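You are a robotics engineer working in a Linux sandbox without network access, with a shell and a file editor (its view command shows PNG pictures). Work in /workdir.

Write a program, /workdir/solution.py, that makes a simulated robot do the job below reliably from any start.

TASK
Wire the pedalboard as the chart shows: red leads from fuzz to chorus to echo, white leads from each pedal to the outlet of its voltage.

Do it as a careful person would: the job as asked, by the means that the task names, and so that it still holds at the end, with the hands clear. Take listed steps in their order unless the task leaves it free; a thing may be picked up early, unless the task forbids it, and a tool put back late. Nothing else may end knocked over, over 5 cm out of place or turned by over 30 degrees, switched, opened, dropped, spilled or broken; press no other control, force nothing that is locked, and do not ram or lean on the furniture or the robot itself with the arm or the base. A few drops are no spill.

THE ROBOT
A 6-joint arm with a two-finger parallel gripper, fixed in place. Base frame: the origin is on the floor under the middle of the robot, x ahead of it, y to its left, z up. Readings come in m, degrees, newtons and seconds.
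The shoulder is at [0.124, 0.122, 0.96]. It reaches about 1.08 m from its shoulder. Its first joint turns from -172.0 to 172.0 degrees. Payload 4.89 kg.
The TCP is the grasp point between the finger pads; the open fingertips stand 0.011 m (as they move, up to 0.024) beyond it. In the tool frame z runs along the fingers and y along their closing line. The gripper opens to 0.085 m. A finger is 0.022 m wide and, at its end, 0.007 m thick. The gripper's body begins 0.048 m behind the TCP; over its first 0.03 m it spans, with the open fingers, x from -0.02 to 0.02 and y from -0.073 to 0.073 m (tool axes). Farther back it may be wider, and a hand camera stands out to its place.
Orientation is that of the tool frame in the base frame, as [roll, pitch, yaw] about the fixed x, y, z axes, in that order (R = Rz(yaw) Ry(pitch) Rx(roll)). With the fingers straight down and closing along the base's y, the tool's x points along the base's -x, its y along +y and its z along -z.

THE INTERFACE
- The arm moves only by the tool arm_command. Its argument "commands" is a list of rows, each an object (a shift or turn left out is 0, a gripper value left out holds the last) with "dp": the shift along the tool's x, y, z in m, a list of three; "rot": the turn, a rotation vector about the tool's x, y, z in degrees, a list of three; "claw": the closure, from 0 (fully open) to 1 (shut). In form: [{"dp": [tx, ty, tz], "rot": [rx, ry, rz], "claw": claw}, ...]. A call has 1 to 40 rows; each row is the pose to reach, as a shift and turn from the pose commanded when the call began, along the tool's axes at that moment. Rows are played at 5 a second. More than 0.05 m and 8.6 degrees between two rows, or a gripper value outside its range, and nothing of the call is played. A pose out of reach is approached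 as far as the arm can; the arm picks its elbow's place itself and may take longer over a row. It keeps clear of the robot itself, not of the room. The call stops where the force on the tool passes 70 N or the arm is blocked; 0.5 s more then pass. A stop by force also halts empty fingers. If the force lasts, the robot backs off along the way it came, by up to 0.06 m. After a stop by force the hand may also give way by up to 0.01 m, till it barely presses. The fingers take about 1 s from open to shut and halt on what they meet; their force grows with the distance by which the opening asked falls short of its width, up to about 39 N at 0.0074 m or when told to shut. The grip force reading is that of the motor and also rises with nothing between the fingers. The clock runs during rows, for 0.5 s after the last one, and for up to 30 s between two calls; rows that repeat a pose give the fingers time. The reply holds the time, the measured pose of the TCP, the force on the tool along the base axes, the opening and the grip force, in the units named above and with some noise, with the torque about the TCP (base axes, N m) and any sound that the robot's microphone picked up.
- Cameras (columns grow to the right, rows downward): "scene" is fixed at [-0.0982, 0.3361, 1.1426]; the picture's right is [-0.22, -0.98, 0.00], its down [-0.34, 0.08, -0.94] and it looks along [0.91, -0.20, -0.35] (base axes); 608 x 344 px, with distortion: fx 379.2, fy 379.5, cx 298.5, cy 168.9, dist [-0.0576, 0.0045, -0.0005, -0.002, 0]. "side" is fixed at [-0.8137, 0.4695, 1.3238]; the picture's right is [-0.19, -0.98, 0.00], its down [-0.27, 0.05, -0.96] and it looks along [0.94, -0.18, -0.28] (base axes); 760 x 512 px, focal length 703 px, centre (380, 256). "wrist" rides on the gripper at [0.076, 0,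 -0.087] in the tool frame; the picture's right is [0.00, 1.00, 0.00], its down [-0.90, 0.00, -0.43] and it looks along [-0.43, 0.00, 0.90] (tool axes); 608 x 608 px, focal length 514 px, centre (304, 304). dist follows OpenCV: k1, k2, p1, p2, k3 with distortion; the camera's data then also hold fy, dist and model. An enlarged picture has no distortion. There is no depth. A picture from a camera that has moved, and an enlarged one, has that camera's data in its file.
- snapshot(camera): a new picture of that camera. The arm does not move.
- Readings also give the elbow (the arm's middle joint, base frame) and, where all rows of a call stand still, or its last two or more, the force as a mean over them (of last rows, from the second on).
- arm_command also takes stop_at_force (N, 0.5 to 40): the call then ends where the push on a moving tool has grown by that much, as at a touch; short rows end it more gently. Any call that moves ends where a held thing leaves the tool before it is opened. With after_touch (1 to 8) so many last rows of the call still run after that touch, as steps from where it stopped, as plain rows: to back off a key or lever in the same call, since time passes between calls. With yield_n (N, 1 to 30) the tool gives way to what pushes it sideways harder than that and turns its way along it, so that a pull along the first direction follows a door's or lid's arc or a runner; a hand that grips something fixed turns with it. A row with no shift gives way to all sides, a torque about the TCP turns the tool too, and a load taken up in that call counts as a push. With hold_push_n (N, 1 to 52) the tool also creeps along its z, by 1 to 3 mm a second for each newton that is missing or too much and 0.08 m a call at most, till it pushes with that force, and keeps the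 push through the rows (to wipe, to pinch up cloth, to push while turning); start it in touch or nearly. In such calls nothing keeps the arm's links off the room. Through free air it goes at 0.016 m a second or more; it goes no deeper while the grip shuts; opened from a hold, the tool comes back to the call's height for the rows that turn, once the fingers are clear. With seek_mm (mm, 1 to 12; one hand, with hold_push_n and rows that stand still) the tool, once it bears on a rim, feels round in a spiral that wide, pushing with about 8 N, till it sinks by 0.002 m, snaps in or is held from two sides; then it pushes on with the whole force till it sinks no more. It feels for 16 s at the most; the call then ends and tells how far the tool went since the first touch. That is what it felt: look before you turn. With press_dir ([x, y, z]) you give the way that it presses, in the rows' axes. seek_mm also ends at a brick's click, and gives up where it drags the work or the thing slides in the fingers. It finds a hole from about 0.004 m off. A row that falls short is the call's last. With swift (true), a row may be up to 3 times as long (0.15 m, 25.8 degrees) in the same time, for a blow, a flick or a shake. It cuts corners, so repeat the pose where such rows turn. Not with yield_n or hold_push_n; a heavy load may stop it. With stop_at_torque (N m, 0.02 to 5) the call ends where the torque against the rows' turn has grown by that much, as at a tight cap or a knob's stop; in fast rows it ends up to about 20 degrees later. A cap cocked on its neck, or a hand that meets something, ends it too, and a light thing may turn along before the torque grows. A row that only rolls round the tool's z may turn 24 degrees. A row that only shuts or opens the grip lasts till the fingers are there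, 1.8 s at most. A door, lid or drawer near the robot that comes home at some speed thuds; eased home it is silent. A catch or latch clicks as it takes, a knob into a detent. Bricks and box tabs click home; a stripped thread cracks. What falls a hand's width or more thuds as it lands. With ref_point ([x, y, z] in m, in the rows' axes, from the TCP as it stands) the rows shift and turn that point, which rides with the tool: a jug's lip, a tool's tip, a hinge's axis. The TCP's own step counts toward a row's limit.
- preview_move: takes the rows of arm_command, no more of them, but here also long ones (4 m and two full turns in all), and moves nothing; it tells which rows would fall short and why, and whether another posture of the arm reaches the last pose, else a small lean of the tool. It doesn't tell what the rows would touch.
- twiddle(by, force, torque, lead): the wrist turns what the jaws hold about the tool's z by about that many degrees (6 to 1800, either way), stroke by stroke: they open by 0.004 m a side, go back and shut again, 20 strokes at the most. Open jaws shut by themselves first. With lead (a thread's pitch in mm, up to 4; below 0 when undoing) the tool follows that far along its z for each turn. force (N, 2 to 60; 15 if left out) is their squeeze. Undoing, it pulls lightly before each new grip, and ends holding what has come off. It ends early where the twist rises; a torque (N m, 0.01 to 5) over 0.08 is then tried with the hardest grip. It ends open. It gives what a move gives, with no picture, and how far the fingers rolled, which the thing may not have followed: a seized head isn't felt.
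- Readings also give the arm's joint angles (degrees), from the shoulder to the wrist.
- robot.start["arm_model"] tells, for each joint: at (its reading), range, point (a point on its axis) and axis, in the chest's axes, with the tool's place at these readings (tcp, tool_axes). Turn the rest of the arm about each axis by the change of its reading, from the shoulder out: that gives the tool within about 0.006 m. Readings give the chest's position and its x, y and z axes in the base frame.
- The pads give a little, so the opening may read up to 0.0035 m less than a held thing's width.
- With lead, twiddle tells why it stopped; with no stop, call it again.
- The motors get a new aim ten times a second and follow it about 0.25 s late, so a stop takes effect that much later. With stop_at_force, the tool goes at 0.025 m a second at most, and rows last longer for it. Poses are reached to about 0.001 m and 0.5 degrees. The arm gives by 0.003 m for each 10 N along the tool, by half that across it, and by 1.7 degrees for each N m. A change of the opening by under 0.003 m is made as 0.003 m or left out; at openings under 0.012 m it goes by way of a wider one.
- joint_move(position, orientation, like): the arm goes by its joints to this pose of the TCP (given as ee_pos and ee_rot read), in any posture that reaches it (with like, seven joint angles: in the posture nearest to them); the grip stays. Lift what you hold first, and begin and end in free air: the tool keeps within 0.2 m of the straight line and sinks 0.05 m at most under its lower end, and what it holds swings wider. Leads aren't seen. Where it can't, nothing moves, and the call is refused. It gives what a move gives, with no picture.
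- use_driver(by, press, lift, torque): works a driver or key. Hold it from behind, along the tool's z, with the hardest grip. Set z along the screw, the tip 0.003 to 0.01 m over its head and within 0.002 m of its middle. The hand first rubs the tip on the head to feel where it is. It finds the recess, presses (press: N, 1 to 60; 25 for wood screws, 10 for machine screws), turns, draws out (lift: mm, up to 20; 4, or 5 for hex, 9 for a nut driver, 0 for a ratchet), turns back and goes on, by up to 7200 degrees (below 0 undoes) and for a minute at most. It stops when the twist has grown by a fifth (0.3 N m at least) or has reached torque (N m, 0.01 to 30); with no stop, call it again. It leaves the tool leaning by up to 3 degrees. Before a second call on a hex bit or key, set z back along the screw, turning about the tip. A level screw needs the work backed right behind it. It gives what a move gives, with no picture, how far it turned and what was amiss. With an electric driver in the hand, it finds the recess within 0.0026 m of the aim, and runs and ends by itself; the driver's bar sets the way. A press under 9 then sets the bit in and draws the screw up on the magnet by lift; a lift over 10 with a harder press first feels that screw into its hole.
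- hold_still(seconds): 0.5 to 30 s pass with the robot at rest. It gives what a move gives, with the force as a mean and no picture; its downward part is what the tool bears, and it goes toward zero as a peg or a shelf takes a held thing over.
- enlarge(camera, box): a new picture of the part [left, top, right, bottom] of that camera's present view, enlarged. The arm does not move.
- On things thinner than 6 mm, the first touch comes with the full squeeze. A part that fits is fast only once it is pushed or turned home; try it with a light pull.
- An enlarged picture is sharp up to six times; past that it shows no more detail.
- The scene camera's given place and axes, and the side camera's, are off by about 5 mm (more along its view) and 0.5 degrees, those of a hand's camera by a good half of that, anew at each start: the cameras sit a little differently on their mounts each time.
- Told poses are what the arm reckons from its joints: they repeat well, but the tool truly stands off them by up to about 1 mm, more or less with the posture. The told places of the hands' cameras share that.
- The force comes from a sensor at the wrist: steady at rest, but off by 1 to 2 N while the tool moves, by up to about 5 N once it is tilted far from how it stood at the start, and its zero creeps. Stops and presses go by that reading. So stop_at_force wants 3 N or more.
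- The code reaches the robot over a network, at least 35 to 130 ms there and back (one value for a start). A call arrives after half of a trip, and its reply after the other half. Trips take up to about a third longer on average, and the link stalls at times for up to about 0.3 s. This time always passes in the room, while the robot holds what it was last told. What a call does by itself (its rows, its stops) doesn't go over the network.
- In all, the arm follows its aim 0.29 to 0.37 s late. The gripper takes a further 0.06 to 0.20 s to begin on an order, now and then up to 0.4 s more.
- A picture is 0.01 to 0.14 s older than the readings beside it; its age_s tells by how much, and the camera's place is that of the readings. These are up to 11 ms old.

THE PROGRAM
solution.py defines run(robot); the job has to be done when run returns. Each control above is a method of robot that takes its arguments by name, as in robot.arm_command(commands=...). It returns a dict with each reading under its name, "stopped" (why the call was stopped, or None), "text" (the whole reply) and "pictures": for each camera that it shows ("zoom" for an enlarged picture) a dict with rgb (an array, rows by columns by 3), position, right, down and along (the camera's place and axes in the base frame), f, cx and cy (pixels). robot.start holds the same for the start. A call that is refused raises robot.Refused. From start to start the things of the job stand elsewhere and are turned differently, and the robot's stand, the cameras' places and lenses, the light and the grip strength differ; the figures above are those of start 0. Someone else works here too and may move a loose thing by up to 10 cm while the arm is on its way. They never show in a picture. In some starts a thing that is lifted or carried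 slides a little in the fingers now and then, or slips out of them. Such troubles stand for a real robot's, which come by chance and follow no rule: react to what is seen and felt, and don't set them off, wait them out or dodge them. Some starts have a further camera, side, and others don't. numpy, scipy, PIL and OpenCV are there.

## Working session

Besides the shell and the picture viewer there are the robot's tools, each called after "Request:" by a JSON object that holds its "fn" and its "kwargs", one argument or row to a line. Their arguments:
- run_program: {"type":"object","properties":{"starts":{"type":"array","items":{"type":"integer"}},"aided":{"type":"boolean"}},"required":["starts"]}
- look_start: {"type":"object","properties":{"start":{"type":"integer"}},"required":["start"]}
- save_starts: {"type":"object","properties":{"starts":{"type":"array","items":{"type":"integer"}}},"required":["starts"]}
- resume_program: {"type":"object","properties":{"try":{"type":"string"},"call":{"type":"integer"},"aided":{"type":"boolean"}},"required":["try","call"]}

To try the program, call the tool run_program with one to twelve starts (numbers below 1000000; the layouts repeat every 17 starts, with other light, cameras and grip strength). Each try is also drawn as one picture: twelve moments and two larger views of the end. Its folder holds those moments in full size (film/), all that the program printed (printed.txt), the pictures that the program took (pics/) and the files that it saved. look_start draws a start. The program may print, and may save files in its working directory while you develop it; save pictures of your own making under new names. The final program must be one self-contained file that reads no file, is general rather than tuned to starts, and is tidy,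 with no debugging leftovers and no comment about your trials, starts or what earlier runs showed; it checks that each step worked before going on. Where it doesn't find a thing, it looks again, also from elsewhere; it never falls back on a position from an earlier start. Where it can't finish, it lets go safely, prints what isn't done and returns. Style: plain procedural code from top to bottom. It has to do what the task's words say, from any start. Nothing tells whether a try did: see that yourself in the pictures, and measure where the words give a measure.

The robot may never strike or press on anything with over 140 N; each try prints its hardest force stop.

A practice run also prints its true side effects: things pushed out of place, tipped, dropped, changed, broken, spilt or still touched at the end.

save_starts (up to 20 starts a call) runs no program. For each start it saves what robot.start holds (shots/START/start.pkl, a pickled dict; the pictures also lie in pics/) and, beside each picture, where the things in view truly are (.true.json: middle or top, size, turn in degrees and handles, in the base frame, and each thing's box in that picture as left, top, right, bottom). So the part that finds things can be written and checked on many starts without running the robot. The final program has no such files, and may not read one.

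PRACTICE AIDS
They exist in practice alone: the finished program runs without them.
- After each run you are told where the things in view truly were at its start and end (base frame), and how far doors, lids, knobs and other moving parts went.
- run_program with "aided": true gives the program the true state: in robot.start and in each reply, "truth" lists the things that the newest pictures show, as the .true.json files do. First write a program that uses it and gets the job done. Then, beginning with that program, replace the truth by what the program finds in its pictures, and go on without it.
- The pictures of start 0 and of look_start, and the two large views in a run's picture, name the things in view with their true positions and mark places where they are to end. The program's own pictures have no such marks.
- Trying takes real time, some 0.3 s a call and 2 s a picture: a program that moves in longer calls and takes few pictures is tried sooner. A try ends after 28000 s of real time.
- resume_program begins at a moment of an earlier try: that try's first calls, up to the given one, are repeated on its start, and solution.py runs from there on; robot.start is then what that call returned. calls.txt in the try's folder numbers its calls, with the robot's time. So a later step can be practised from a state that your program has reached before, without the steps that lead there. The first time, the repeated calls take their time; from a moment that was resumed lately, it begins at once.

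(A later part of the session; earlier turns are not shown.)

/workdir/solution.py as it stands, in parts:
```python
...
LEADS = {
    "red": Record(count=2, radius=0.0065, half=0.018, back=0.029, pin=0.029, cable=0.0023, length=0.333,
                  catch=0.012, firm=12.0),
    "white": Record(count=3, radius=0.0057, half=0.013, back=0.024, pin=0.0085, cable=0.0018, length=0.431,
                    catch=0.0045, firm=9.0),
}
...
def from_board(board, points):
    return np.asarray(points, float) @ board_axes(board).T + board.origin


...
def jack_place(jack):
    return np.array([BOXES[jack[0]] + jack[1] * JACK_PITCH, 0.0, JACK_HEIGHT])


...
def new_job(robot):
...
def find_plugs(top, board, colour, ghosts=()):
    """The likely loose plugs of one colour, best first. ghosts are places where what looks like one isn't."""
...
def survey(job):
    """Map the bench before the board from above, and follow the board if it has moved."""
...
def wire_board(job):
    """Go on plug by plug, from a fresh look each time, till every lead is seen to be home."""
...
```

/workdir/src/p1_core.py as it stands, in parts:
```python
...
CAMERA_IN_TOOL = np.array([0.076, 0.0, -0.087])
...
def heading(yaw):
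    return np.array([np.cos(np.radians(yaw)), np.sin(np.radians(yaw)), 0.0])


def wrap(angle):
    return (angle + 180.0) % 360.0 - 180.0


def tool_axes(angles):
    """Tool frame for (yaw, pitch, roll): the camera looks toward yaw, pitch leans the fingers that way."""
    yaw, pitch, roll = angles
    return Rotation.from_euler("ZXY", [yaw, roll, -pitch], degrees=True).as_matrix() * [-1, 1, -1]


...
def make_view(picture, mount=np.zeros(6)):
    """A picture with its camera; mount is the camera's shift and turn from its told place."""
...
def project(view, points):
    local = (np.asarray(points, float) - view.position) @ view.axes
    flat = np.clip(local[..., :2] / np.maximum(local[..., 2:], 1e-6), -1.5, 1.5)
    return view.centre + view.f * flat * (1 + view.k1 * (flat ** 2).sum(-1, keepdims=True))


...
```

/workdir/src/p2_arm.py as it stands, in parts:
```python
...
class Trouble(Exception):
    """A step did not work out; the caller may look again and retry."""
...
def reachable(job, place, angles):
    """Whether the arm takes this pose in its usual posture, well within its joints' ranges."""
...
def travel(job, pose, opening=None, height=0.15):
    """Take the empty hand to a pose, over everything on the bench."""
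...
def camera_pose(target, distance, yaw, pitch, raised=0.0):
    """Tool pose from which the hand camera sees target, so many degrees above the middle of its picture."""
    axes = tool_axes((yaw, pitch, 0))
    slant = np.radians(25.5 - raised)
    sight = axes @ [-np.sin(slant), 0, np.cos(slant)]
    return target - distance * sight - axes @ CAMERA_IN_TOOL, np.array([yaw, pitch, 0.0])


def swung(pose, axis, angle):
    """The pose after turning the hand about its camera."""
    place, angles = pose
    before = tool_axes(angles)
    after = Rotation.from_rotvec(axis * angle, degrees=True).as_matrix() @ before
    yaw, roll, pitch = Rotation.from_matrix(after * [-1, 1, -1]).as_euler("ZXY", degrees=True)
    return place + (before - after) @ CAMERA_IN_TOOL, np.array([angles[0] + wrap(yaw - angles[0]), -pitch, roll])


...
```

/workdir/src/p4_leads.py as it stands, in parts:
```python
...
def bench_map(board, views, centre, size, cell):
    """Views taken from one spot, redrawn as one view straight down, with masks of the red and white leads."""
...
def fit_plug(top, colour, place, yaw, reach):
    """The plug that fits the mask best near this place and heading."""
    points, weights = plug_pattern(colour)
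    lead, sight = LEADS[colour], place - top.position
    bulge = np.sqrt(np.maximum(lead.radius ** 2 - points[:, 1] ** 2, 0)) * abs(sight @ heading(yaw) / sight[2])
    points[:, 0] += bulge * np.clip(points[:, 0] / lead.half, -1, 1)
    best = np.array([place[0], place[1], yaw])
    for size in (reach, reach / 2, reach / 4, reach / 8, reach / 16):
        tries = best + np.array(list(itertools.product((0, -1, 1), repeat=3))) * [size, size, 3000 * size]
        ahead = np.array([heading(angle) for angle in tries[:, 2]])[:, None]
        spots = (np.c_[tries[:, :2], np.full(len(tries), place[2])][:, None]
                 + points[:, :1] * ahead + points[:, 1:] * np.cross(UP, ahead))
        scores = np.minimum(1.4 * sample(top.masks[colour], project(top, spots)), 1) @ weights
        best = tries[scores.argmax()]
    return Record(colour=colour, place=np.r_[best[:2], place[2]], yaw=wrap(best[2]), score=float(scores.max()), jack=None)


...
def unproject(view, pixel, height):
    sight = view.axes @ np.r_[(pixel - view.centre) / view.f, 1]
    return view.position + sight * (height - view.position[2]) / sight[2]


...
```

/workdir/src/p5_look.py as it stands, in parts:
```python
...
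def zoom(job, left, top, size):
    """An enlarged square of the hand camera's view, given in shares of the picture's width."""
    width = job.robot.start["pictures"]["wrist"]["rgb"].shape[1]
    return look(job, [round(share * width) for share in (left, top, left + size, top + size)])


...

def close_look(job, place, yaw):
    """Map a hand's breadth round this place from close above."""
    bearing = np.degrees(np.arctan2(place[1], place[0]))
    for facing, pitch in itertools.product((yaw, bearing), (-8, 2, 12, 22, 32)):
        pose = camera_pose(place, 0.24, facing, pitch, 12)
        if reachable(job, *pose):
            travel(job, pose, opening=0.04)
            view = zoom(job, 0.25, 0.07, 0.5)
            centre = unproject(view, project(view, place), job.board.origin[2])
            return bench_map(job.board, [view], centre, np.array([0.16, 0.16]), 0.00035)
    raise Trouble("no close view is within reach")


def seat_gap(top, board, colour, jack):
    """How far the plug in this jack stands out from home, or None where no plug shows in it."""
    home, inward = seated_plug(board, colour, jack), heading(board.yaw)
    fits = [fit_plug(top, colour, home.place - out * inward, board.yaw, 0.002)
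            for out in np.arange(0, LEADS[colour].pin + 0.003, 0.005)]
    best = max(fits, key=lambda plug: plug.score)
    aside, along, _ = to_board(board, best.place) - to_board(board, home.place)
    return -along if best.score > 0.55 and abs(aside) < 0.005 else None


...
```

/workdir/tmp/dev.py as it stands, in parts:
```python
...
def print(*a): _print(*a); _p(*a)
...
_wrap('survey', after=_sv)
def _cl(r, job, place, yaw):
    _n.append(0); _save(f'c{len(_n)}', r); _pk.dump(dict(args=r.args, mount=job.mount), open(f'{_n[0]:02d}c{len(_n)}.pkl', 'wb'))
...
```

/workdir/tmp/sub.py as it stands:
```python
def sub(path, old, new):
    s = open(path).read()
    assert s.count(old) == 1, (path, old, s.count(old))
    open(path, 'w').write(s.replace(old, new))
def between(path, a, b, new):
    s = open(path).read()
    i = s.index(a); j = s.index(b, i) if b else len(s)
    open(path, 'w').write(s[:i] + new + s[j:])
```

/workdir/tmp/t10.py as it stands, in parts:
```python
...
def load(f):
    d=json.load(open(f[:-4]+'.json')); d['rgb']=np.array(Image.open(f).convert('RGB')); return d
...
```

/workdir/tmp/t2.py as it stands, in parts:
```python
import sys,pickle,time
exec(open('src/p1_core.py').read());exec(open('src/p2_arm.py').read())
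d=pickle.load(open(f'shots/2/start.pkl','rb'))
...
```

View /workdir/tmp/a.png

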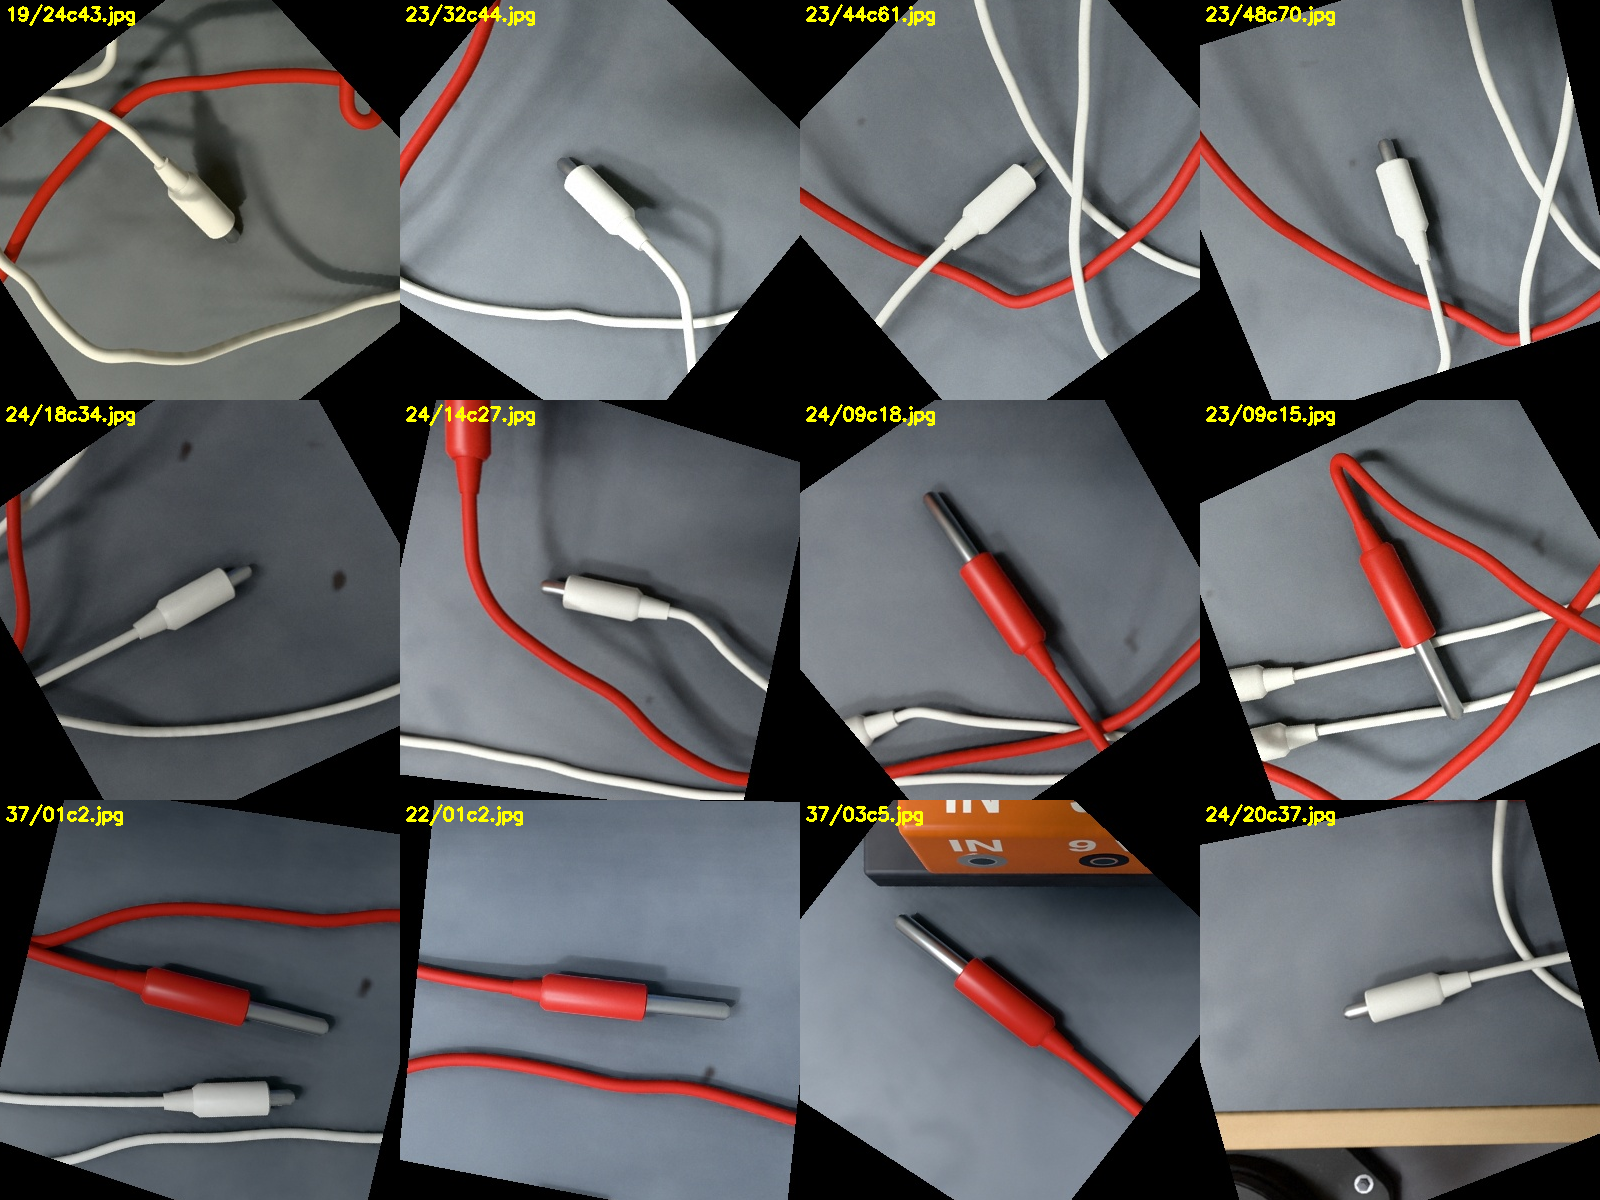

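```bash
cd /workdir && python3 - <<'E'
import cv2,numpy as np,glob
ims=[]
for s,n in [(19,2),(19,3),(19,4),(19,10),(19,17),(23,2),(23,5),(23,11),(23,13),(24,2),(24,5),(24,6),(24,7),(24,13),(24,16),(21,2),(21,7),(22,5),(37,8),(19,11)]:
    f=sorted(glob.glob(f'runs/012_start{s}/{n:02d}c*.jpg'))[-1]
    im=cv2.resize(cv2.imread(f)[20:440,20:440],(320,320),interpolation=cv2.INTER_AREA); cv2.putText(im,f[14:],(5,20),0,0.6,(0,255,255),2); ims.append(im)
cv2.imwrite('tmp/a.png',np.vstack([np.hstack(ims[i:i+5]) for i in (0,5,10,15)]))
E
```

```text
(no output)
```

View /workdir/tmp/a.png

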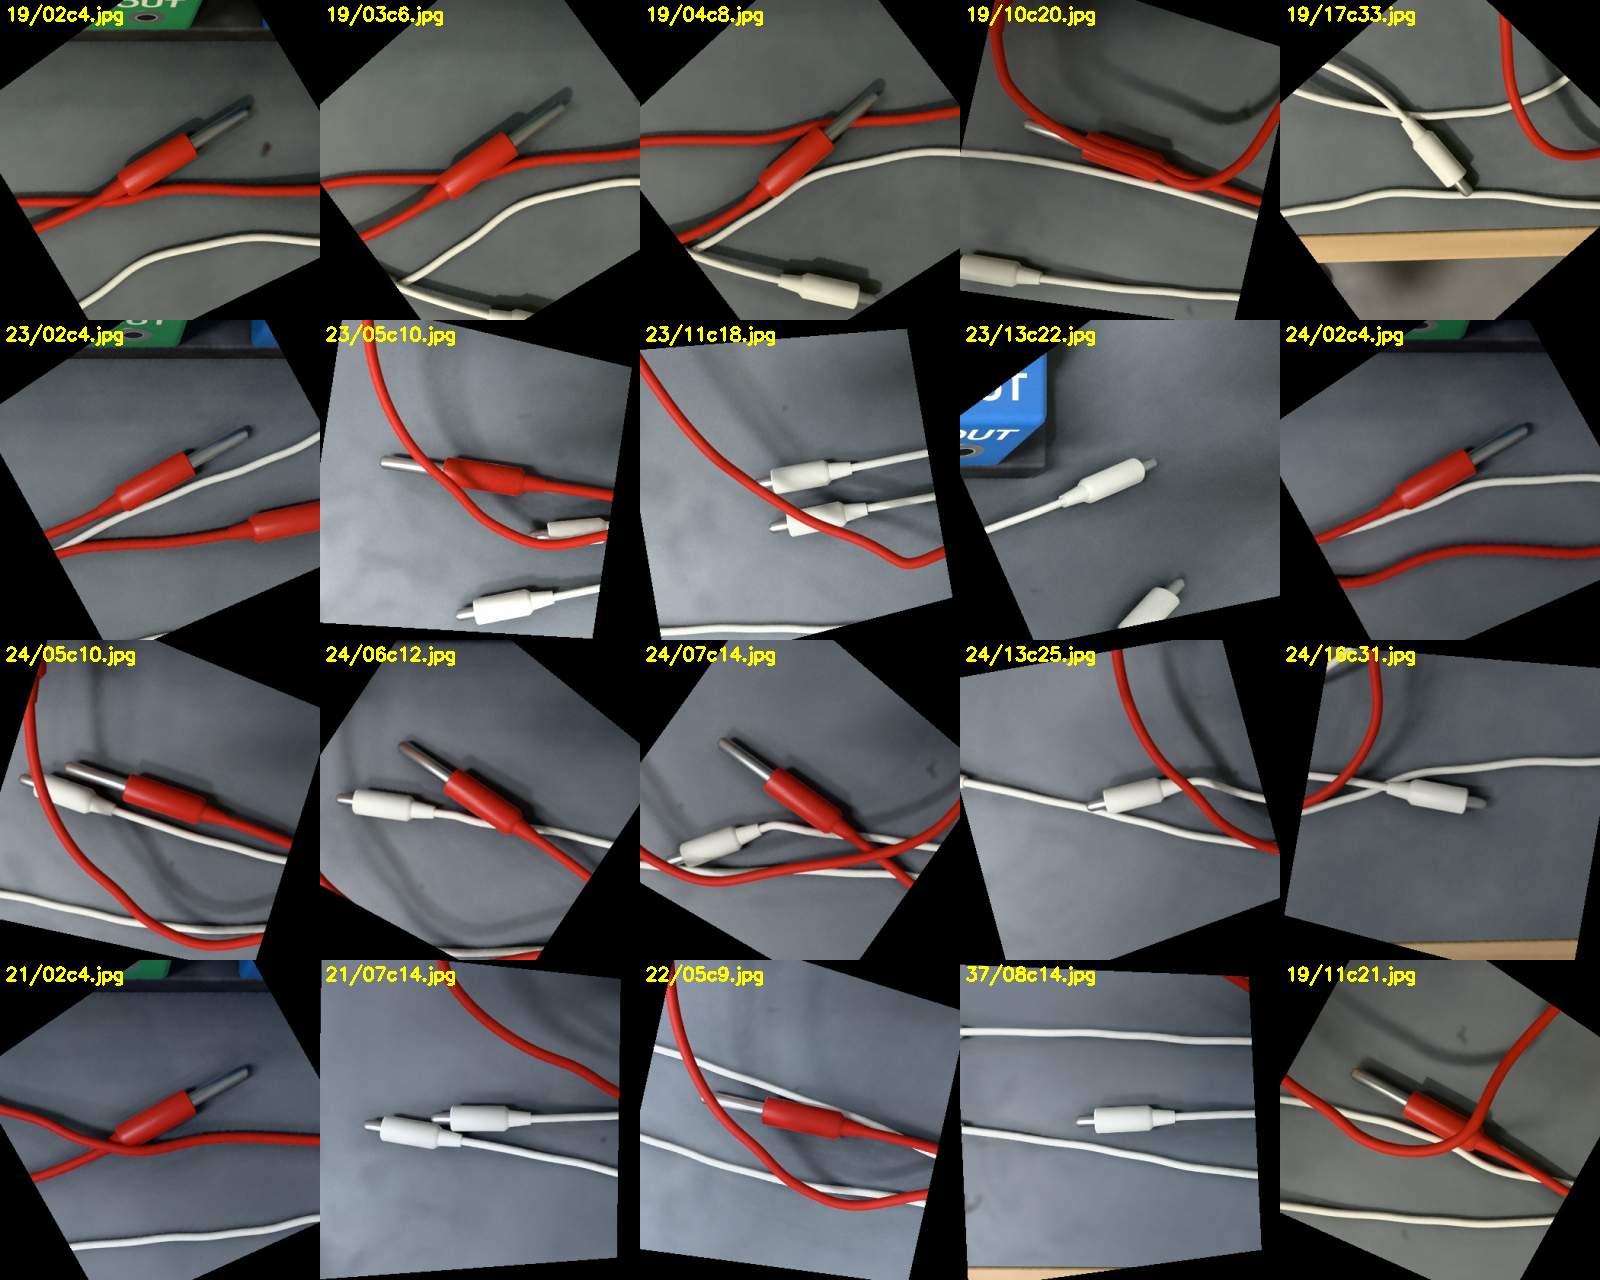

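```bash
cd /workdir && cat runs/0{09,10,11,12}*/moves.txt | grep -E '^[0-9]+\.[0-9] ' | sed -E 's/.*\] (stopped.*)/\1/' | grep stopped | sed -E 's/row [0-9]+/row N/' | sort | uniq -c; cat runs/0*/moves.txt | grep -oE "heard: [a-z ,]+" | sort | uniq -c; python3 - <<'E'
import pickle
d=pickle.load(open('shots/0/start.pkl','rb')) if __import__('os').path.exists('shots/0/start.pkl') else None
print(d and list(d)); 
E
grep -n "" runs/012_start19/calls.txt | tail -2; ls tmp
```

```text
     22 stopped in row N: it sank and bears again, or is held from two sides;
     18 stopped in row N: it sank and bears again, or is held from two sides; the commanded pose is now the measured one
     54 stopped in row N: the force on the tool changed by as much as was ask
    197 stopped in row N: the force on the tool changed by as much as was aske
     57 stopped in row N: the force on the tool changed by as much as was asked; the commanded pose now lies on the row's line, as far along as the tool got
      2 heard: pop
    109 heard: snap
['stopped', 'text', 'time_s', 'ee_pos', 'ee_rot', 'force', 'moment', 'grip_width', 'grip_force', 'joint angles', 'elbow', 'chest position', 'chest axes', 'pictures', 'arm_model']
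575:575 1314.9 s enlarge
576:576 1318.4 s arm_command
a.png
b.png
base.py
collect.py
dev.py
exp1.py
geo.py
m.py
mont.py
plug.png
plug2.png
sc.png
sd.png
show.py
src_v1
sub.py
t1.py
t10.py
t11.py
t12.py
t13.py
t2.py
t3.py
t4.py
t5.py
t6.py
t7.py
t8.py
t9.py
wr.pngcat: 'runs/010*/moves.txt': No such file or directory
```

```bash
cd /workdir && cp -r src tmp/src_v2 && cat > tmp/e1.py <<'E'
exec(open('tmp/sub.py').read())
sub('src/p2_arm.py','''def swung(pose, axis, angle):
    """The pose after turning the hand about its camera."""
    place, angles = pose
    before = tool_axes(angles)
    after = Rotation.from_rotvec(axis * angle, degrees=True).as_matrix() @ before
    yaw, roll, pitch = Rotation.from_matrix(after * [-1, 1, -1]).as_euler("ZXY", degrees=True)
    return place + (before - after) @ CAMERA_IN_TOOL, np.array([angles[0] + wrap(yaw - angles[0]), -pitch, roll])
''','''def swung(pose, axis, angle, pivot=None):
    """The pose after turning the hand about an axis through the pivot, or else through its camera."""
    place, angles = pose
    pivot = place + tool_axes(angles) @ CAMERA_IN_TOOL if pivot is None else pivot
    turn = Rotation.from_rotvec(axis * angle, degrees=True).as_matrix()
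    yaw, roll, pitch = Rotation.from_matrix(turn @ tool_axes(angles) * [-1, 1, -1]).as_euler("ZXY", degrees=True)
    return pivot + turn @ (place - pivot), np.array([angles[0] + wrap(yaw - angles[0]), -pitch, roll])
''')
between('src/p5_look.py','def close_look','def seat_gap','''def close_look(job, place, yaw, lean=0):
    """Map a hand's breadth round a plug from close above, or leaning about the plug's axis by so many degrees."""
    bearing = np.degrees(np.arctan2(place[1], place[0]))
    for share, facing, pitch in itertools.product((1, 0.5, 0), (yaw, bearing), (-8, 2, 12, 22, 32)):
        pose = swung(camera_pose(place, 0.26, facing, pitch, 12), heading(yaw), share * lean, place)
        if reachable(job, *pose):
            travel(job, pose, opening=0.04, height=0.12)
            view = zoom(job, 0.27, 0.09, 0.46)
            centre = unproject(view, project(view, place), job.board.origin[2])
            return bench_map(job.board, [view], centre, np.array([0.16, 0.16]), 0.00035)
    raise Trouble("no close view is within reach")


''')
E
cat tmp/sub.py; python3 tmp/e1.py; for s in "19 24" "23 44" "24 18"; do set -- $s; grep -- "--- round $2 " runs/012_start$1/moves.txt; done
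```

```text
def sub(path, old, new):
    s = open(path).read()
    assert s.count(old) == 1, (path, old, s.count(old))
    open(path, 'w').write(s.replace(old, new))
def between(path, a, b, new):
    s = open(path).read()
    i = s.index(a); j = s.index(b, i) if b else len(s)
    open(path, 'w').write(s[:i] + new + s[j:])
--- round 24 t=1036.5
--- round 44 t=1601.0
--- round 18 t=782.4
```

```bash
cd /workdir && cat > tmp/mk.py <<'E'
"""mk.py RUN ROUND [body.py]: solution.py that goes on from that round of that run"""
import sys,pickle,glob,re,numpy as np
run,n=sys.argv[1],int(sys.argv[2]); d=pickle.load(open(f'runs/{run}/{n:02d}s.pkl','rb'))
t=float(re.search(rf'--- round {n} t=([\d.]+)',open(f'runs/{run}/moves.txt').read())[1])
calls=[l.split() for l in open(f'runs/{run}/calls.txt')]
c=min((c for c in calls if c[-1]=='arm_command'),key=lambda c:abs(float(c[1])-t))
src=''.join(open(f).read() for f in sorted(glob.glob('src/p*.py')))+open('tmp/dev.py').read()
body=open(sys.argv[3]).read() if len(sys.argv)>3 else '    print(wire_board(job))\n'
model={k:(np.asarray(v).tolist()) for k,v in d['model'].items()}
src+=f'''

def run(robot):
    robot.start.setdefault("arm_model", {model!r})
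    robot.start.setdefault("chest position", {model['chest']!r})
    robot.start["pictures"] = robot.snapshot(camera="wrist")["pictures"]
    job = new_job(robot)
    job.model = {model!r}; job.model["chest"] = np.array(job.model["chest"])
    job.mount = np.array({d['mount'].tolist()!r}); job.board = Record(origin=np.array({d['board'][0].tolist()!r}), yaw={float(d['board'][1])!r})
    job.seated = {d['seated']!r}; job.presses = dict.fromkeys(job.seated, 0); job.snapped = set(job.seated); job.unsnapped = dict.fromkeys(job.seated, 0)
    job.wires = [Record(colour=c, jacks=j) for c, j in {d['wires']!r}]
{body}'''
open('solution.py','w').write(src); print(run,'call',c[0])
E
cat > tmp/b1.py <<'E'
    top = survey(job)
    for colour in LEADS:
        ghosts = [from_board(job.board, jack_place(jack) - [0, out, 0]) for jack in job.seated for out in (0.005, 0.015, 0.025, 0.035)]
        for plug in [p for p in find_plugs(top, job.board, colour, ghosts) if p.score > 0.65][:5]:
            yaw = job.board.yaw + wrap(plug.yaw - job.board.yaw)
            views = [close_look(job, plug.place, yaw, lean) for lean in (0, 28, -28)]
            _pk.dump(dict(args=[v.args for v in views], mount=job.mount, colour=colour, place=plug.place, yaw=yaw), open(f'st{len(_n)}.pkl', 'wb'))
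E
python3 tmp/mk.py 012_start24 18 tmp/b1.py
```

```text
012_start24 call 346
```

Request:
{"fn": "resume_program", "kwargs": {
  "try": "012_start24",
  "call": 346
}}

```text
start 24: the program crashed; ended at 791 s after 7 calls; force stops 0; side effects: none; picture: runs/013_start24/film.png
truly, at the start (base frame, m): patch lead middle [0.62, 0.123, 0.743]; patch plug middle [0.48, 0.266, 0.746], turned 41.0 degrees; patch plug middle [0.777, -0.002, 0.746], turned 55.0 degrees; patch lead middle [0.705, -0.025, 0.744]; patch plug middle [0.568, 0.122, 0.746], turned 50.0 degrees; patch plug middle [0.844, -0.17, 0.746], turned 52.0 degrees; power lead middle [0.674, 0.021, 0.742]; power plug middle [0.528, 0.187, 0.746], turned -165.0 degrees; power plug middle [0.852, -0.126, 0.746], turned -136.0 degrees; power lead middle [0.565, 0.049, 0.742]; power plug middle [0.427, 0.239, 0.746], turned -149.0 degrees; power plug middle [0.707, -0.139, 0.746], turned 71.0 degrees; power lead middle [0.643, -0.085, 0.742]; power plug middle [0.457, 0.059, 0.746], turned -128.0 degrees; power plug middle [0.829, -0.23, 0.746], turned -128.0 degrees; pedalboard middle [0.749, 0.175, 0.781], turned -46.0 degrees
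truly, at the end (base frame, m): patch lead middle [0.572, 0.099, 0.763]; patch plug middle [0.566, 0.245, 0.781], turned -87.0 degrees; patch plug middle [0.713, 0.092, 0.781], turned 133.0 degrees; patch lead middle [0.702, -0.057, 0.761]; patch plug middle [0.763, 0.04, 0.781], turned 134.0 degrees; patch plug middle [0.811, -0.01, 0.781], turned 87.0 degrees; power lead middle [0.656, 0.003, 0.759]; power plug middle [0.636, 0.165, 0.781], turned -14.0 degrees; power plug middle [0.832, -0.04, 0.781], turned 132.0 degrees; power lead middle [0.611, -0.018, 0.755]; power plug middle [0.661, 0.139, 0.781], turned 135.0 degrees; power plug middle [0.765, -0.135, 0.747], turned 88.0 degrees; power lead middle [0.672, -0.099, 0.748]; power plug middle [0.487, 0.042, 0.746], turned 60.0 degrees; power plug middle [0.858, -0.232, 0.746], turned -110.0 degrees; pedalboard middle [0.749, 0.175, 0.781], turned -46.0 degrees
Traceback (most recent call last):
  File "solution.py", line 1234, in run
    views = [close_look(job, plug.place, yaw, lean) for lean in (0, 28, -28)]
             ~~~~~~~~~~^^^^^^^^^^^^^^^^^^^^^^^^^^^^
  File "solution.py", line 1162, in spy
    if after: after(r, *a, **k)
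              ~~~~~^^^^^^^^^^^^
TypeError: _cl() takes 4 positional arguments but 5 were given
```

```bash
cd /workdir && sed -i 's/def _cl(r, job, place, yaw):/def _cl(r, job, place, yaw, lean=0):/' tmp/dev.py && python3 tmp/mk.py 012_start24 18 tmp/b1.py
```

```text
012_start24 call 346
```

Request:
{"fn": "resume_program", "kwargs": {
  "try": "012_start24",
  "call": 346
}}

```text
start 24: the program ran to its end; ended at 850 s after 36 calls; force stops 0; side effects: none; picture: runs/014_start24/film.png
truly, at the start (base frame, m): patch lead middle [0.62, 0.123, 0.743]; patch plug middle [0.48, 0.266, 0.746], turned 41.0 degrees; patch plug middle [0.777, -0.002, 0.746], turned 55.0 degrees; patch lead middle [0.705, -0.025, 0.744]; patch plug middle [0.568, 0.122, 0.746], turned 50.0 degrees; patch plug middle [0.844, -0.17, 0.746], turned 52.0 degrees; power lead middle [0.674, 0.021, 0.742]; power plug middle [0.528, 0.187, 0.746], turned -165.0 degrees; power plug middle [0.852, -0.126, 0.746], turned -136.0 degrees; power lead middle [0.565, 0.049, 0.742]; power plug middle [0.427, 0.239, 0.746], turned -149.0 degrees; power plug middle [0.707, -0.139, 0.746], turned 71.0 degrees; power lead middle [0.643, -0.085, 0.742]; power plug middle [0.457, 0.059, 0.746], turned -128.0 degrees; power plug middle [0.829, -0.23, 0.746], turned -128.0 degrees; pedalboard middle [0.749, 0.175, 0.781], turned -46.0 degrees
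truly, at the end (base frame, m): patch lead middle [0.572, 0.099, 0.763]; patch plug middle [0.566, 0.245, 0.781], turned -87.0 degrees; patch plug middle [0.713, 0.092, 0.781], turned 133.0 degrees; patch lead middle [0.702, -0.057, 0.761]; patch plug middle [0.763, 0.04, 0.781], turned 134.0 degrees; patch plug middle [0.811, -0.01, 0.781], turned 87.0 degrees; power lead middle [0.656, 0.003, 0.759]; power plug middle [0.636, 0.165, 0.781], turned -14.0 degrees; power plug middle [0.832, -0.04, 0.781], turned 132.0 degrees; power lead middle [0.611, -0.018, 0.755]; power plug middle [0.661, 0.139, 0.781], turned 135.0 degrees; power plug middle [0.765, -0.135, 0.747], turned 88.0 degrees; power lead middle [0.672, -0.099, 0.748]; power plug middle [0.487, 0.042, 0.746], turned 60.0 degrees; pedalboard middle [0.749, 0.175, 0.781], turned -46.0 degrees
```

```bash
cd /workdir && python3 tmp/mk.py 012_start19 24 tmp/b1.py
```

```text
012_start19 call 434
```

Request:
{"fn": "resume_program", "kwargs": {
  "try": "012_start19",
  "call": 434
}}

```text
start 19: the program crashed; ended at 1091 s after 30 calls; force stops 0; side effects: none; picture: runs/015_start19/film.png
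truly, at the start (base frame, m): patch lead middle [0.497, 0.204, 0.743]; patch plug middle [0.356, 0.347, 0.746], turned 47.0 degrees; patch plug middle [0.639, 0.061, 0.746], turned 46.0 degrees; patch lead middle [0.581, 0.094, 0.743]; patch plug middle [0.437, 0.234, 0.746], turned 48.0 degrees; patch plug middle [0.725, -0.047, 0.746], turned 47.0 degrees; power lead middle [0.453, 0.16, 0.743]; power plug middle [0.281, 0.317, 0.746], turned -133.0 degrees; power plug middle [0.582, -0.028, 0.746], turned 126.0 degrees; power lead middle [0.544, 0.044, 0.742]; power plug middle [0.385, 0.2, 0.746], turned -151.0 degrees; power plug middle [0.726, -0.092, 0.746], turned -141.0 degrees; power lead middle [0.453, 0.052, 0.742]; power plug middle [0.296, 0.228, 0.746], turned -138.0 degrees; power plug middle [0.611, -0.123, 0.746], turned -138.0 degrees; humbucker middle [0.226, 0.72, 0.771], turned -45.0 degrees
truly, at the end (base frame, m): patch lead middle [0.516, 0.151, 0.779]; patch plug middle [0.489, 0.284, 0.781], turned -94.0 degrees; patch plug middle [0.636, 0.13, 0.781], turned -46.0 degrees; patch lead middle [0.627, -0.023, 0.767]; patch plug middle [0.685, 0.078, 0.781], turned -47.0 degrees; patch plug middle [0.734, 0.028, 0.781], turned -66.0 degrees; power lead middle [0.49, 0.192, 0.767]; power plug middle [0.584, 0.178, 0.781], turned 133.0 degrees; power plug middle [0.543, 0.101, 0.753], turned -102.0 degrees; power lead middle [0.577, 0.056, 0.769]; power plug middle [0.556, 0.202, 0.781], turned 134.0 degrees; power plug middle [0.753, -0.002, 0.781], turned 104.0 degrees; power lead middle [0.442, 0.039, 0.742]; power plug middle [0.295, 0.22, 0.746], turned -151.0 degrees; power plug middle [0.609, -0.126, 0.746], turned 43.0 degrees
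Traceback (most recent call last):
  File "solution.py", line 1234, in run
    views = [close_look(job, plug.place, yaw, lean) for lean in (0, 28, -28)]
             ~~~~~~~~~~^^^^^^^^^^^^^^^^^^^^^^^^^^^^
  File "solution.py", line 1161, in spy
    r = real(*a, **k)
  File "solution.py", line 696, in close_look
    travel(job, pose, opening=0.04, height=0.12)
    ~~~~~~^^^^^^^^^^^^^^^^^^^^^^^^^^^^^^^^^^^^^^
  File "solution.py", line 213, in travel
    raise Trouble("the hand met something on its way")
<run_path>.Trouble: the hand met something on its way
```

```bash
cd /workdir && python3 tmp/mk.py 012_start37 1 tmp/b1.py
```

```text
012_start37 call 25
```

```bash
cd /workdir && tail -12 runs/015_start19/moves.txt | cut -c1-200; ls runs/015_start19 runs/014_start24 | grep st; cat > tmp/t14.py <<'E'
import sys,pickle,glob
exec(''.join(open(f).read() for f in sorted(glob.glob('src/p*.py'))))
np.set_printoptions(suppress=True,linewidth=200,precision=1)
ims=[]
for f in sorted(sum((glob.glob(f'runs/{r}/st*.pkl') for r in sys.argv[1:]),[])):
    d=pickle.load(open(f,'rb')); fits=[]; row=[]
    for a in d['args']:
        b=Record(origin=a[0][0],yaw=a[0][1]); top=bench_map(b,[make_view(p,d['mount']) for p in a[1]],*a[2:])
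        p=min(find_plugs(top,b,d['colour']),key=lambda p:np.linalg.norm(p.place-d['place']),default=None)
        im=top.rgb.copy()
        if p:
            fits.append((p,top.position)); cv2.line(im,*[tuple(np.int32(project(top,p.place+s*heading(p.yaw)))) for s in (-0.018,0.018)],(0,255,0),1)
        row.append(im[130:330,130:330])
    ims.append(np.vstack(row))
    out=[]
    for (p,c),(q,e) in itertools.combinations(fits,2):
        n=[np.cross(x.place-y,heading(x.yaw)) for x,y in ((p,c),(q,e))]
        ax=np.cross(*n); ax*=np.sign(ax@heading(p.yaw))/np.linalg.norm(ax)
        X=np.linalg.solve(np.array(n+[heading(p.yaw)]),[n[0]@p.place,n[1]@q.place,heading(p.yaw)@p.place])
        out.append((-np.degrees(np.arcsin(ax[2])),1000*(X[2]-b.origin[2])))
    print(f[5:],d['colour'],np.array([100*p.score for p,_ in fits]),np.array(out).T.tolist() and np.array(out).T[0],np.array(out).T[1] if out else '')
cv2.imwrite('tmp/a.png',np.hstack(ims[:8])[:,:,::-1])
E
python3 tmp/t14.py 014_start24 015_start19
```

```text
1048.6 [ 241.2 -279.5  149.1] [-47.2  -8.1  27.9] F[-1.5  2.1 -0.8] w0.0409 [] 
1051.6 [ 242.9 -127.9  148.8] [-47.6  -7.8 -27.7] F[ 0.3  0.4 -0.4] w0.0409 [] 
1055.3 [  16.  -124.   168.6] [-98.5  -7.9  -0.2] F[-0.7  0.5 -0.8] w0.0409 [] 
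1057.5 [ -44.1 -171.2  148.9] [-98.5  -8.3  28.1] F[-1.3  0.8 -0.1] w0.0409 [] 
1060.6 [ 75.7 -78.4 148.3] [-98.5  -7.9 -28.1] F[-0.8  1.6 -1.3] w0.0409 [] 
1068.7 [-302.8 -182.9  168.7] [118.8  -8.1  -0.1] F[-0.4 -0.3 -0.3] w0.0409 [] 
1071.0 [-285.1 -110.8  148. ] [119.8  -7.8  28. ] F[-1.1 -0.6  0. ] w0.0409 [] 
1076.4 [-281.8 -233.8  167.2] [36.6 19.5 -3.5] F[-1.6  0.5 -0.2] w0.0409 [] 
1083.3 [ 198.9 -355.5  167.2] [-134.3   -8.     0. ] F[-1.   0.8  0.3] w0.0409 [] 
1085.5 [ 123.8 -357.3  149.1] [-134.6   -7.8   27.8] F[-0.6 -0.3 -0.5] w0.0409 [] 
1088.6 [ 272.9 -351.8  150.1] [-134.3   -8.   -27.8] F[-0.3  2.1 -0.5] w0.0409 [] 
1090.5 [ 260.5 -352.9  149.4] [-132.2   -8.5  -27.6] F[-0.1  1.3 -1.2] w0.0409 [] stopped in row 2: the arm was blocked; the commanded pose is now the m
runs/014_start24:
st10.pkl
st13.pkl
st16.pkl
st4.pkl
st7.pkl
runs/015_start19:
st10.pkl
st13.pkl
st4.pkl
st7.pkl
014_start24/st10.pkl white [90.9 88.6 92.2] [-1.4 -2.4 -1.9] [7.9 9.3 8.6]
014_start24/st13.pkl white [66.6 58.1 59.6] [-24.3   6.8   1.8] [-606.6  109.8    1.8]
014_start24/st16.pkl white [70.7 71.4 59. ] [ -0.  -22.3 -12.8] [0.2 7.6 2.8]
014_start24/st4.pkl white [97.4 93.3 91.3] [4.1 5.5 4.8] [9.  8.8 8.9]
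014_start24/st7.pkl white [97.2 92.8 92. ] [-1.4 -2.8 -2.1] [7.7 8.4 8.1]
015_start19/st10.pkl white [91.6 85.1 88.5] [ 0.7 -0.6  0. ] [7.8 6.3 6.9]
015_start19/st13.pkl white [51.3 50.7 74.2] [-39.2  19.5  -6.7] [-538.6   62.4  -48.8]
015_start19/st4.pkl white [92.3 92.5 85.1] [-2.1  0.7 -0.7] [8.  8.3 8.1]
015_start19/st7.pkl white [80.3 87.4 52.7] [32.5 20.8 27.2] [14.6 20.1 18. ]
```

View /workdir/tmp/a.png

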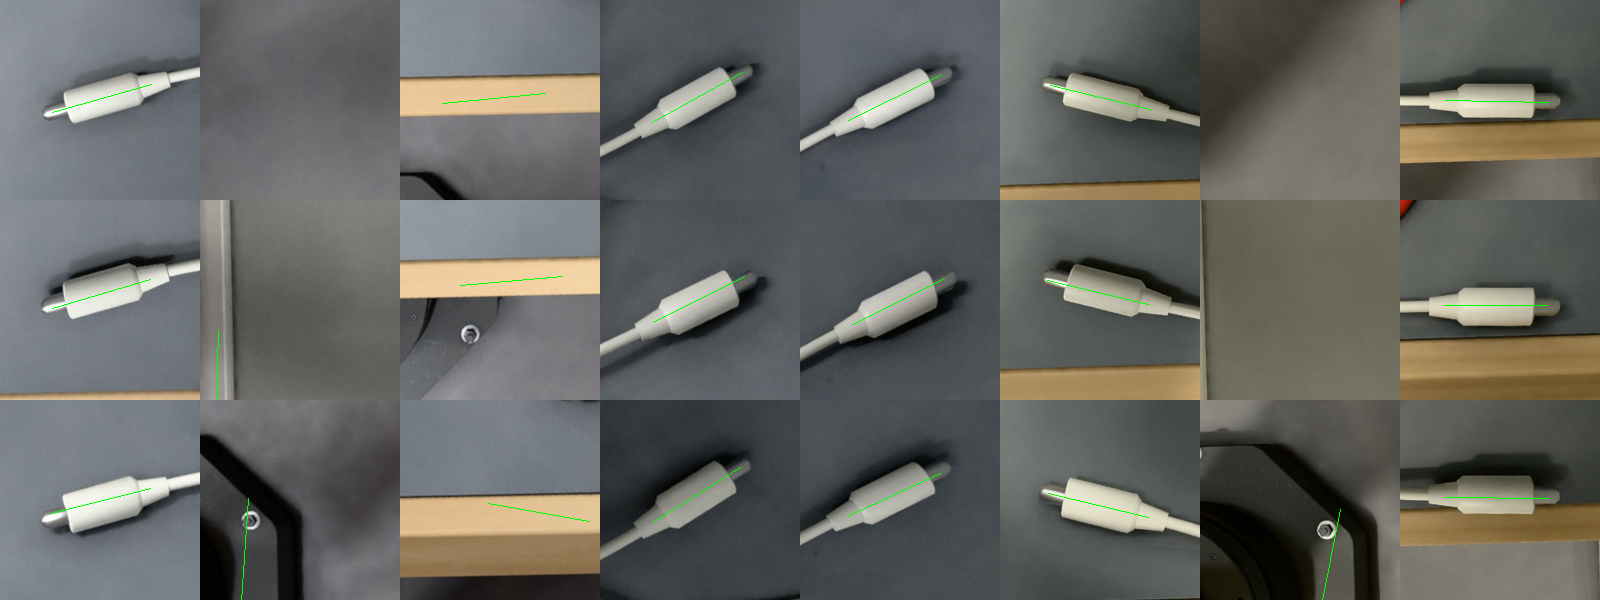

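```bash
cd /workdir && sed -i 's/p.score > 0.65\]\[:5\]/p.score > 0.8][:4]/' tmp/b1.py && python3 tmp/mk.py 012_start37 1 tmp/b1.py
```

```text
012_start37 call 25
```

Request:
{"fn": "resume_program", "kwargs": {
  "try": "012_start37",
  "call": 25
}}

```text
start 37: the program ran to its end; ended at 137 s after 53 calls; force stops 0; side effects: none; picture: runs/016_start37/film.png
truly, at the start (base frame, m): patch lead middle [0.751, 0.204, 0.744]; patch plug middle [0.613, 0.35, 0.746], turned 45.0 degrees; patch plug middle [0.867, 0.042, 0.747], turned 120.0 degrees; patch lead middle [0.865, 0.086, 0.743]; patch plug middle [0.741, 0.242, 0.746], turned 119.0 degrees; patch plug middle [1.0, -0.063, 0.746], turned 43.0 degrees; power lead middle [0.673, 0.177, 0.742]; power plug middle [0.5, 0.337, 0.746], turned -133.0 degrees; power plug middle [0.846, 0.016, 0.746], turned -133.0 degrees; power lead middle [0.745, 0.074, 0.742]; power plug middle [0.563, 0.225, 0.746], turned -130.0 degrees; power plug middle [0.926, -0.077, 0.746], turned -130.0 degrees; power lead middle [0.62, 0.125, 0.742]; power plug middle [0.471, 0.307, 0.746], turned -141.0 degrees; power plug middle [0.768, -0.059, 0.746], turned -141.0 degrees
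truly, at the end (base frame, m): patch lead middle [0.751, 0.204, 0.744]; patch plug middle [0.613, 0.35, 0.746], turned 45.0 degrees; patch plug middle [0.867, 0.042, 0.747], turned 120.0 degrees; patch lead middle [0.865, 0.086, 0.743]; patch plug middle [0.741, 0.242, 0.746], turned 119.0 degrees; patch plug middle [1.0, -0.063, 0.746], turned 43.0 degrees; power lead middle [0.673, 0.177, 0.742]; power plug middle [0.5, 0.337, 0.746], turned -133.0 degrees; power plug middle [0.846, 0.016, 0.746], turned -133.0 degrees; power lead middle [0.745, 0.074, 0.742]; power plug middle [0.563, 0.225, 0.746], turned -130.0 degrees; power plug middle [0.926, -0.077, 0.746], turned -130.0 degrees; power lead middle [0.62, 0.125, 0.742]; power plug middle [0.471, 0.307, 0.746], turned -141.0 degrees; power plug middle [0.768, -0.059, 0.746], turned -141.0 degrees; pedalboard middle [0.844, 0.28, 0.781], turned -45.0 degrees
```

```bash
cd /workdir && python3 tmp/t14.py 016_start37; ls runs/015_start19/film | tail -3
```

```text
016_start37/st10.pkl red [95.2 88.2 94.9] [-0.7 -3.  -0. ] [6.9 4.6 7.7]
016_start37/st13.pkl red [91.5 91.8 81.7] [-0.   0.7  0.6] [3.3 7.5 7.1]
016_start37/st16.pkl white [98.  92.4 95.5] [-0.  -2.1 -1.1] [6.4 7.7 7. ]
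016_start37/st19.pkl white [98.3 91.  93.7] [-0.7 -2.9 -1.8] [7.3 7.4 7.4]
016_start37/st22.pkl white [97.7 92.3 91.8] [-0.  -2.2 -1.1] [6.1 7.6 6.9]
016_start37/st25.pkl white [93.1 87.  94.6] [-0.  -2.1 -1.1] [7.4 7.7 7.5]
016_start37/st4.pkl red [95.5 79.8 88. ] [-2.1 -0.5 -1.3] [7.8 7.1 7.4]
016_start37/st7.pkl red [95.6 88.2 81.1] [ 2.8 -1.6  0.6] [6.9 9.8 8.4]
09_849s.png
10_941s.png
11_1091s.png
```

View /workdir/tmp/a.png

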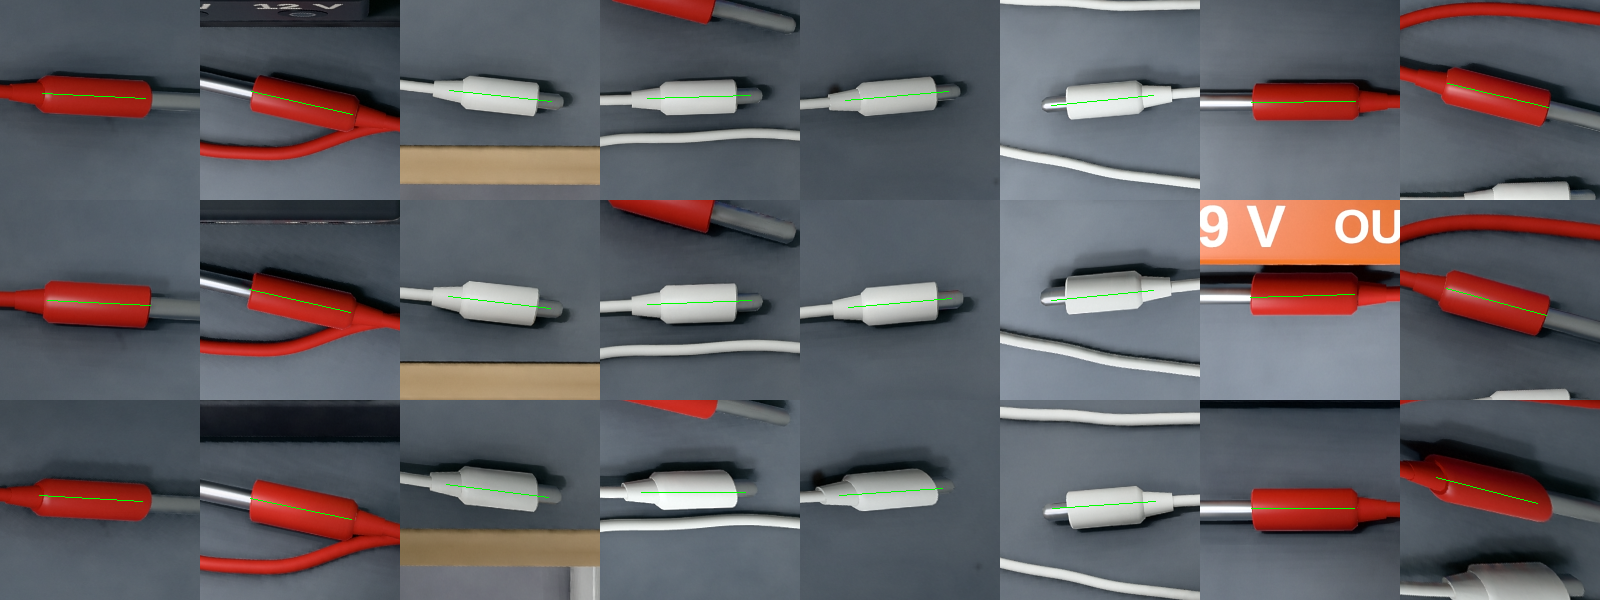

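```bash
cd /workdir && python3 - <<'E'
exec(open('tmp/sub.py').read())
sub('src/p4_leads.py','''    points[:, 0] += bulge * np.clip(points[:, 0] / lead.half, -1, 1)
''','''    points[:, 0] += bulge * np.clip(points[:, 0] / lead.half, -1, 1)
    points[:, 1] *= np.hypot(1, sight @ heading(yaw + 90) / sight[2])
''')
E
python3 tmp/t14.py 016_start37 014_start24 015_start19
```

```text
014_start24/st10.pkl white [90.9 80.8 91.8] [ 1.4 -0.6  0.3] [6.8 8.1 7.5]
014_start24/st13.pkl white [65.4 56.8 57.3] [-32.9  12.6   4.5] [-555.1  112.7    2. ]
014_start24/st16.pkl white [70.7 71.2 63.9] [  3.6 -17.3  -8.1] [-0.   4.9  1.6]
014_start24/st4.pkl white [97.4 94.9 95.8] [5.5 4.9 5.2] [8.2 8.9 8.6]
014_start24/st7.pkl white [97.2 92.3 95.4] [-0.7 -1.4 -1.1] [6.9 7.6 7.3]
015_start19/st10.pkl white [91.6 78.  98.8] [ 0.  -1.1 -0.6] [7.9 6.9 7.3]
015_start19/st13.pkl white [50.7 68.8 72.1] [-22.   18.9  11.9] [-676.5   63.4  -65. ]
015_start19/st4.pkl white [92.3 96.8 76.5] [-1.4 -0.7 -1.1] [7.6 8.7 8.2]
015_start19/st7.pkl white [80.3 94.1] [33.] [14.4]
016_start37/st10.pkl red [95.3 95.9 95.8] [-1.4  0.  -1.9] [7.1 2.5 8.6]
016_start37/st13.pkl red [91.5 91.9 89.6] [-0.  -2.1 -1.9] [2.1 6.4 6. ]
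016_start37/st16.pkl white [98.  97.5 90.8] [-0.7 -0.7 -0.7] [6.5 6.8 6.7]
016_start37/st19.pkl white [98.3 97.8 86. ] [-0.7 -1.4 -1.1] [7.3 6.1 6.7]
016_start37/st22.pkl white [97.7 97.3 87. ] [-0.7 -1.4 -1.1] [6.5 6.8 6.6]
016_start37/st25.pkl white [93.1 78.3 94. ] [ 2.1 -1.4  0.4] [6.1 6.9 6.5]
016_start37/st4.pkl red [95.5 84.7 95.5] [-0.  -1.9 -0.9] [6.1 7.1 6.6]
016_start37/st7.pkl red [95.6 96.2 91.5] [2.8 0.4 1.6] [6.2 8.2 7.2]
```

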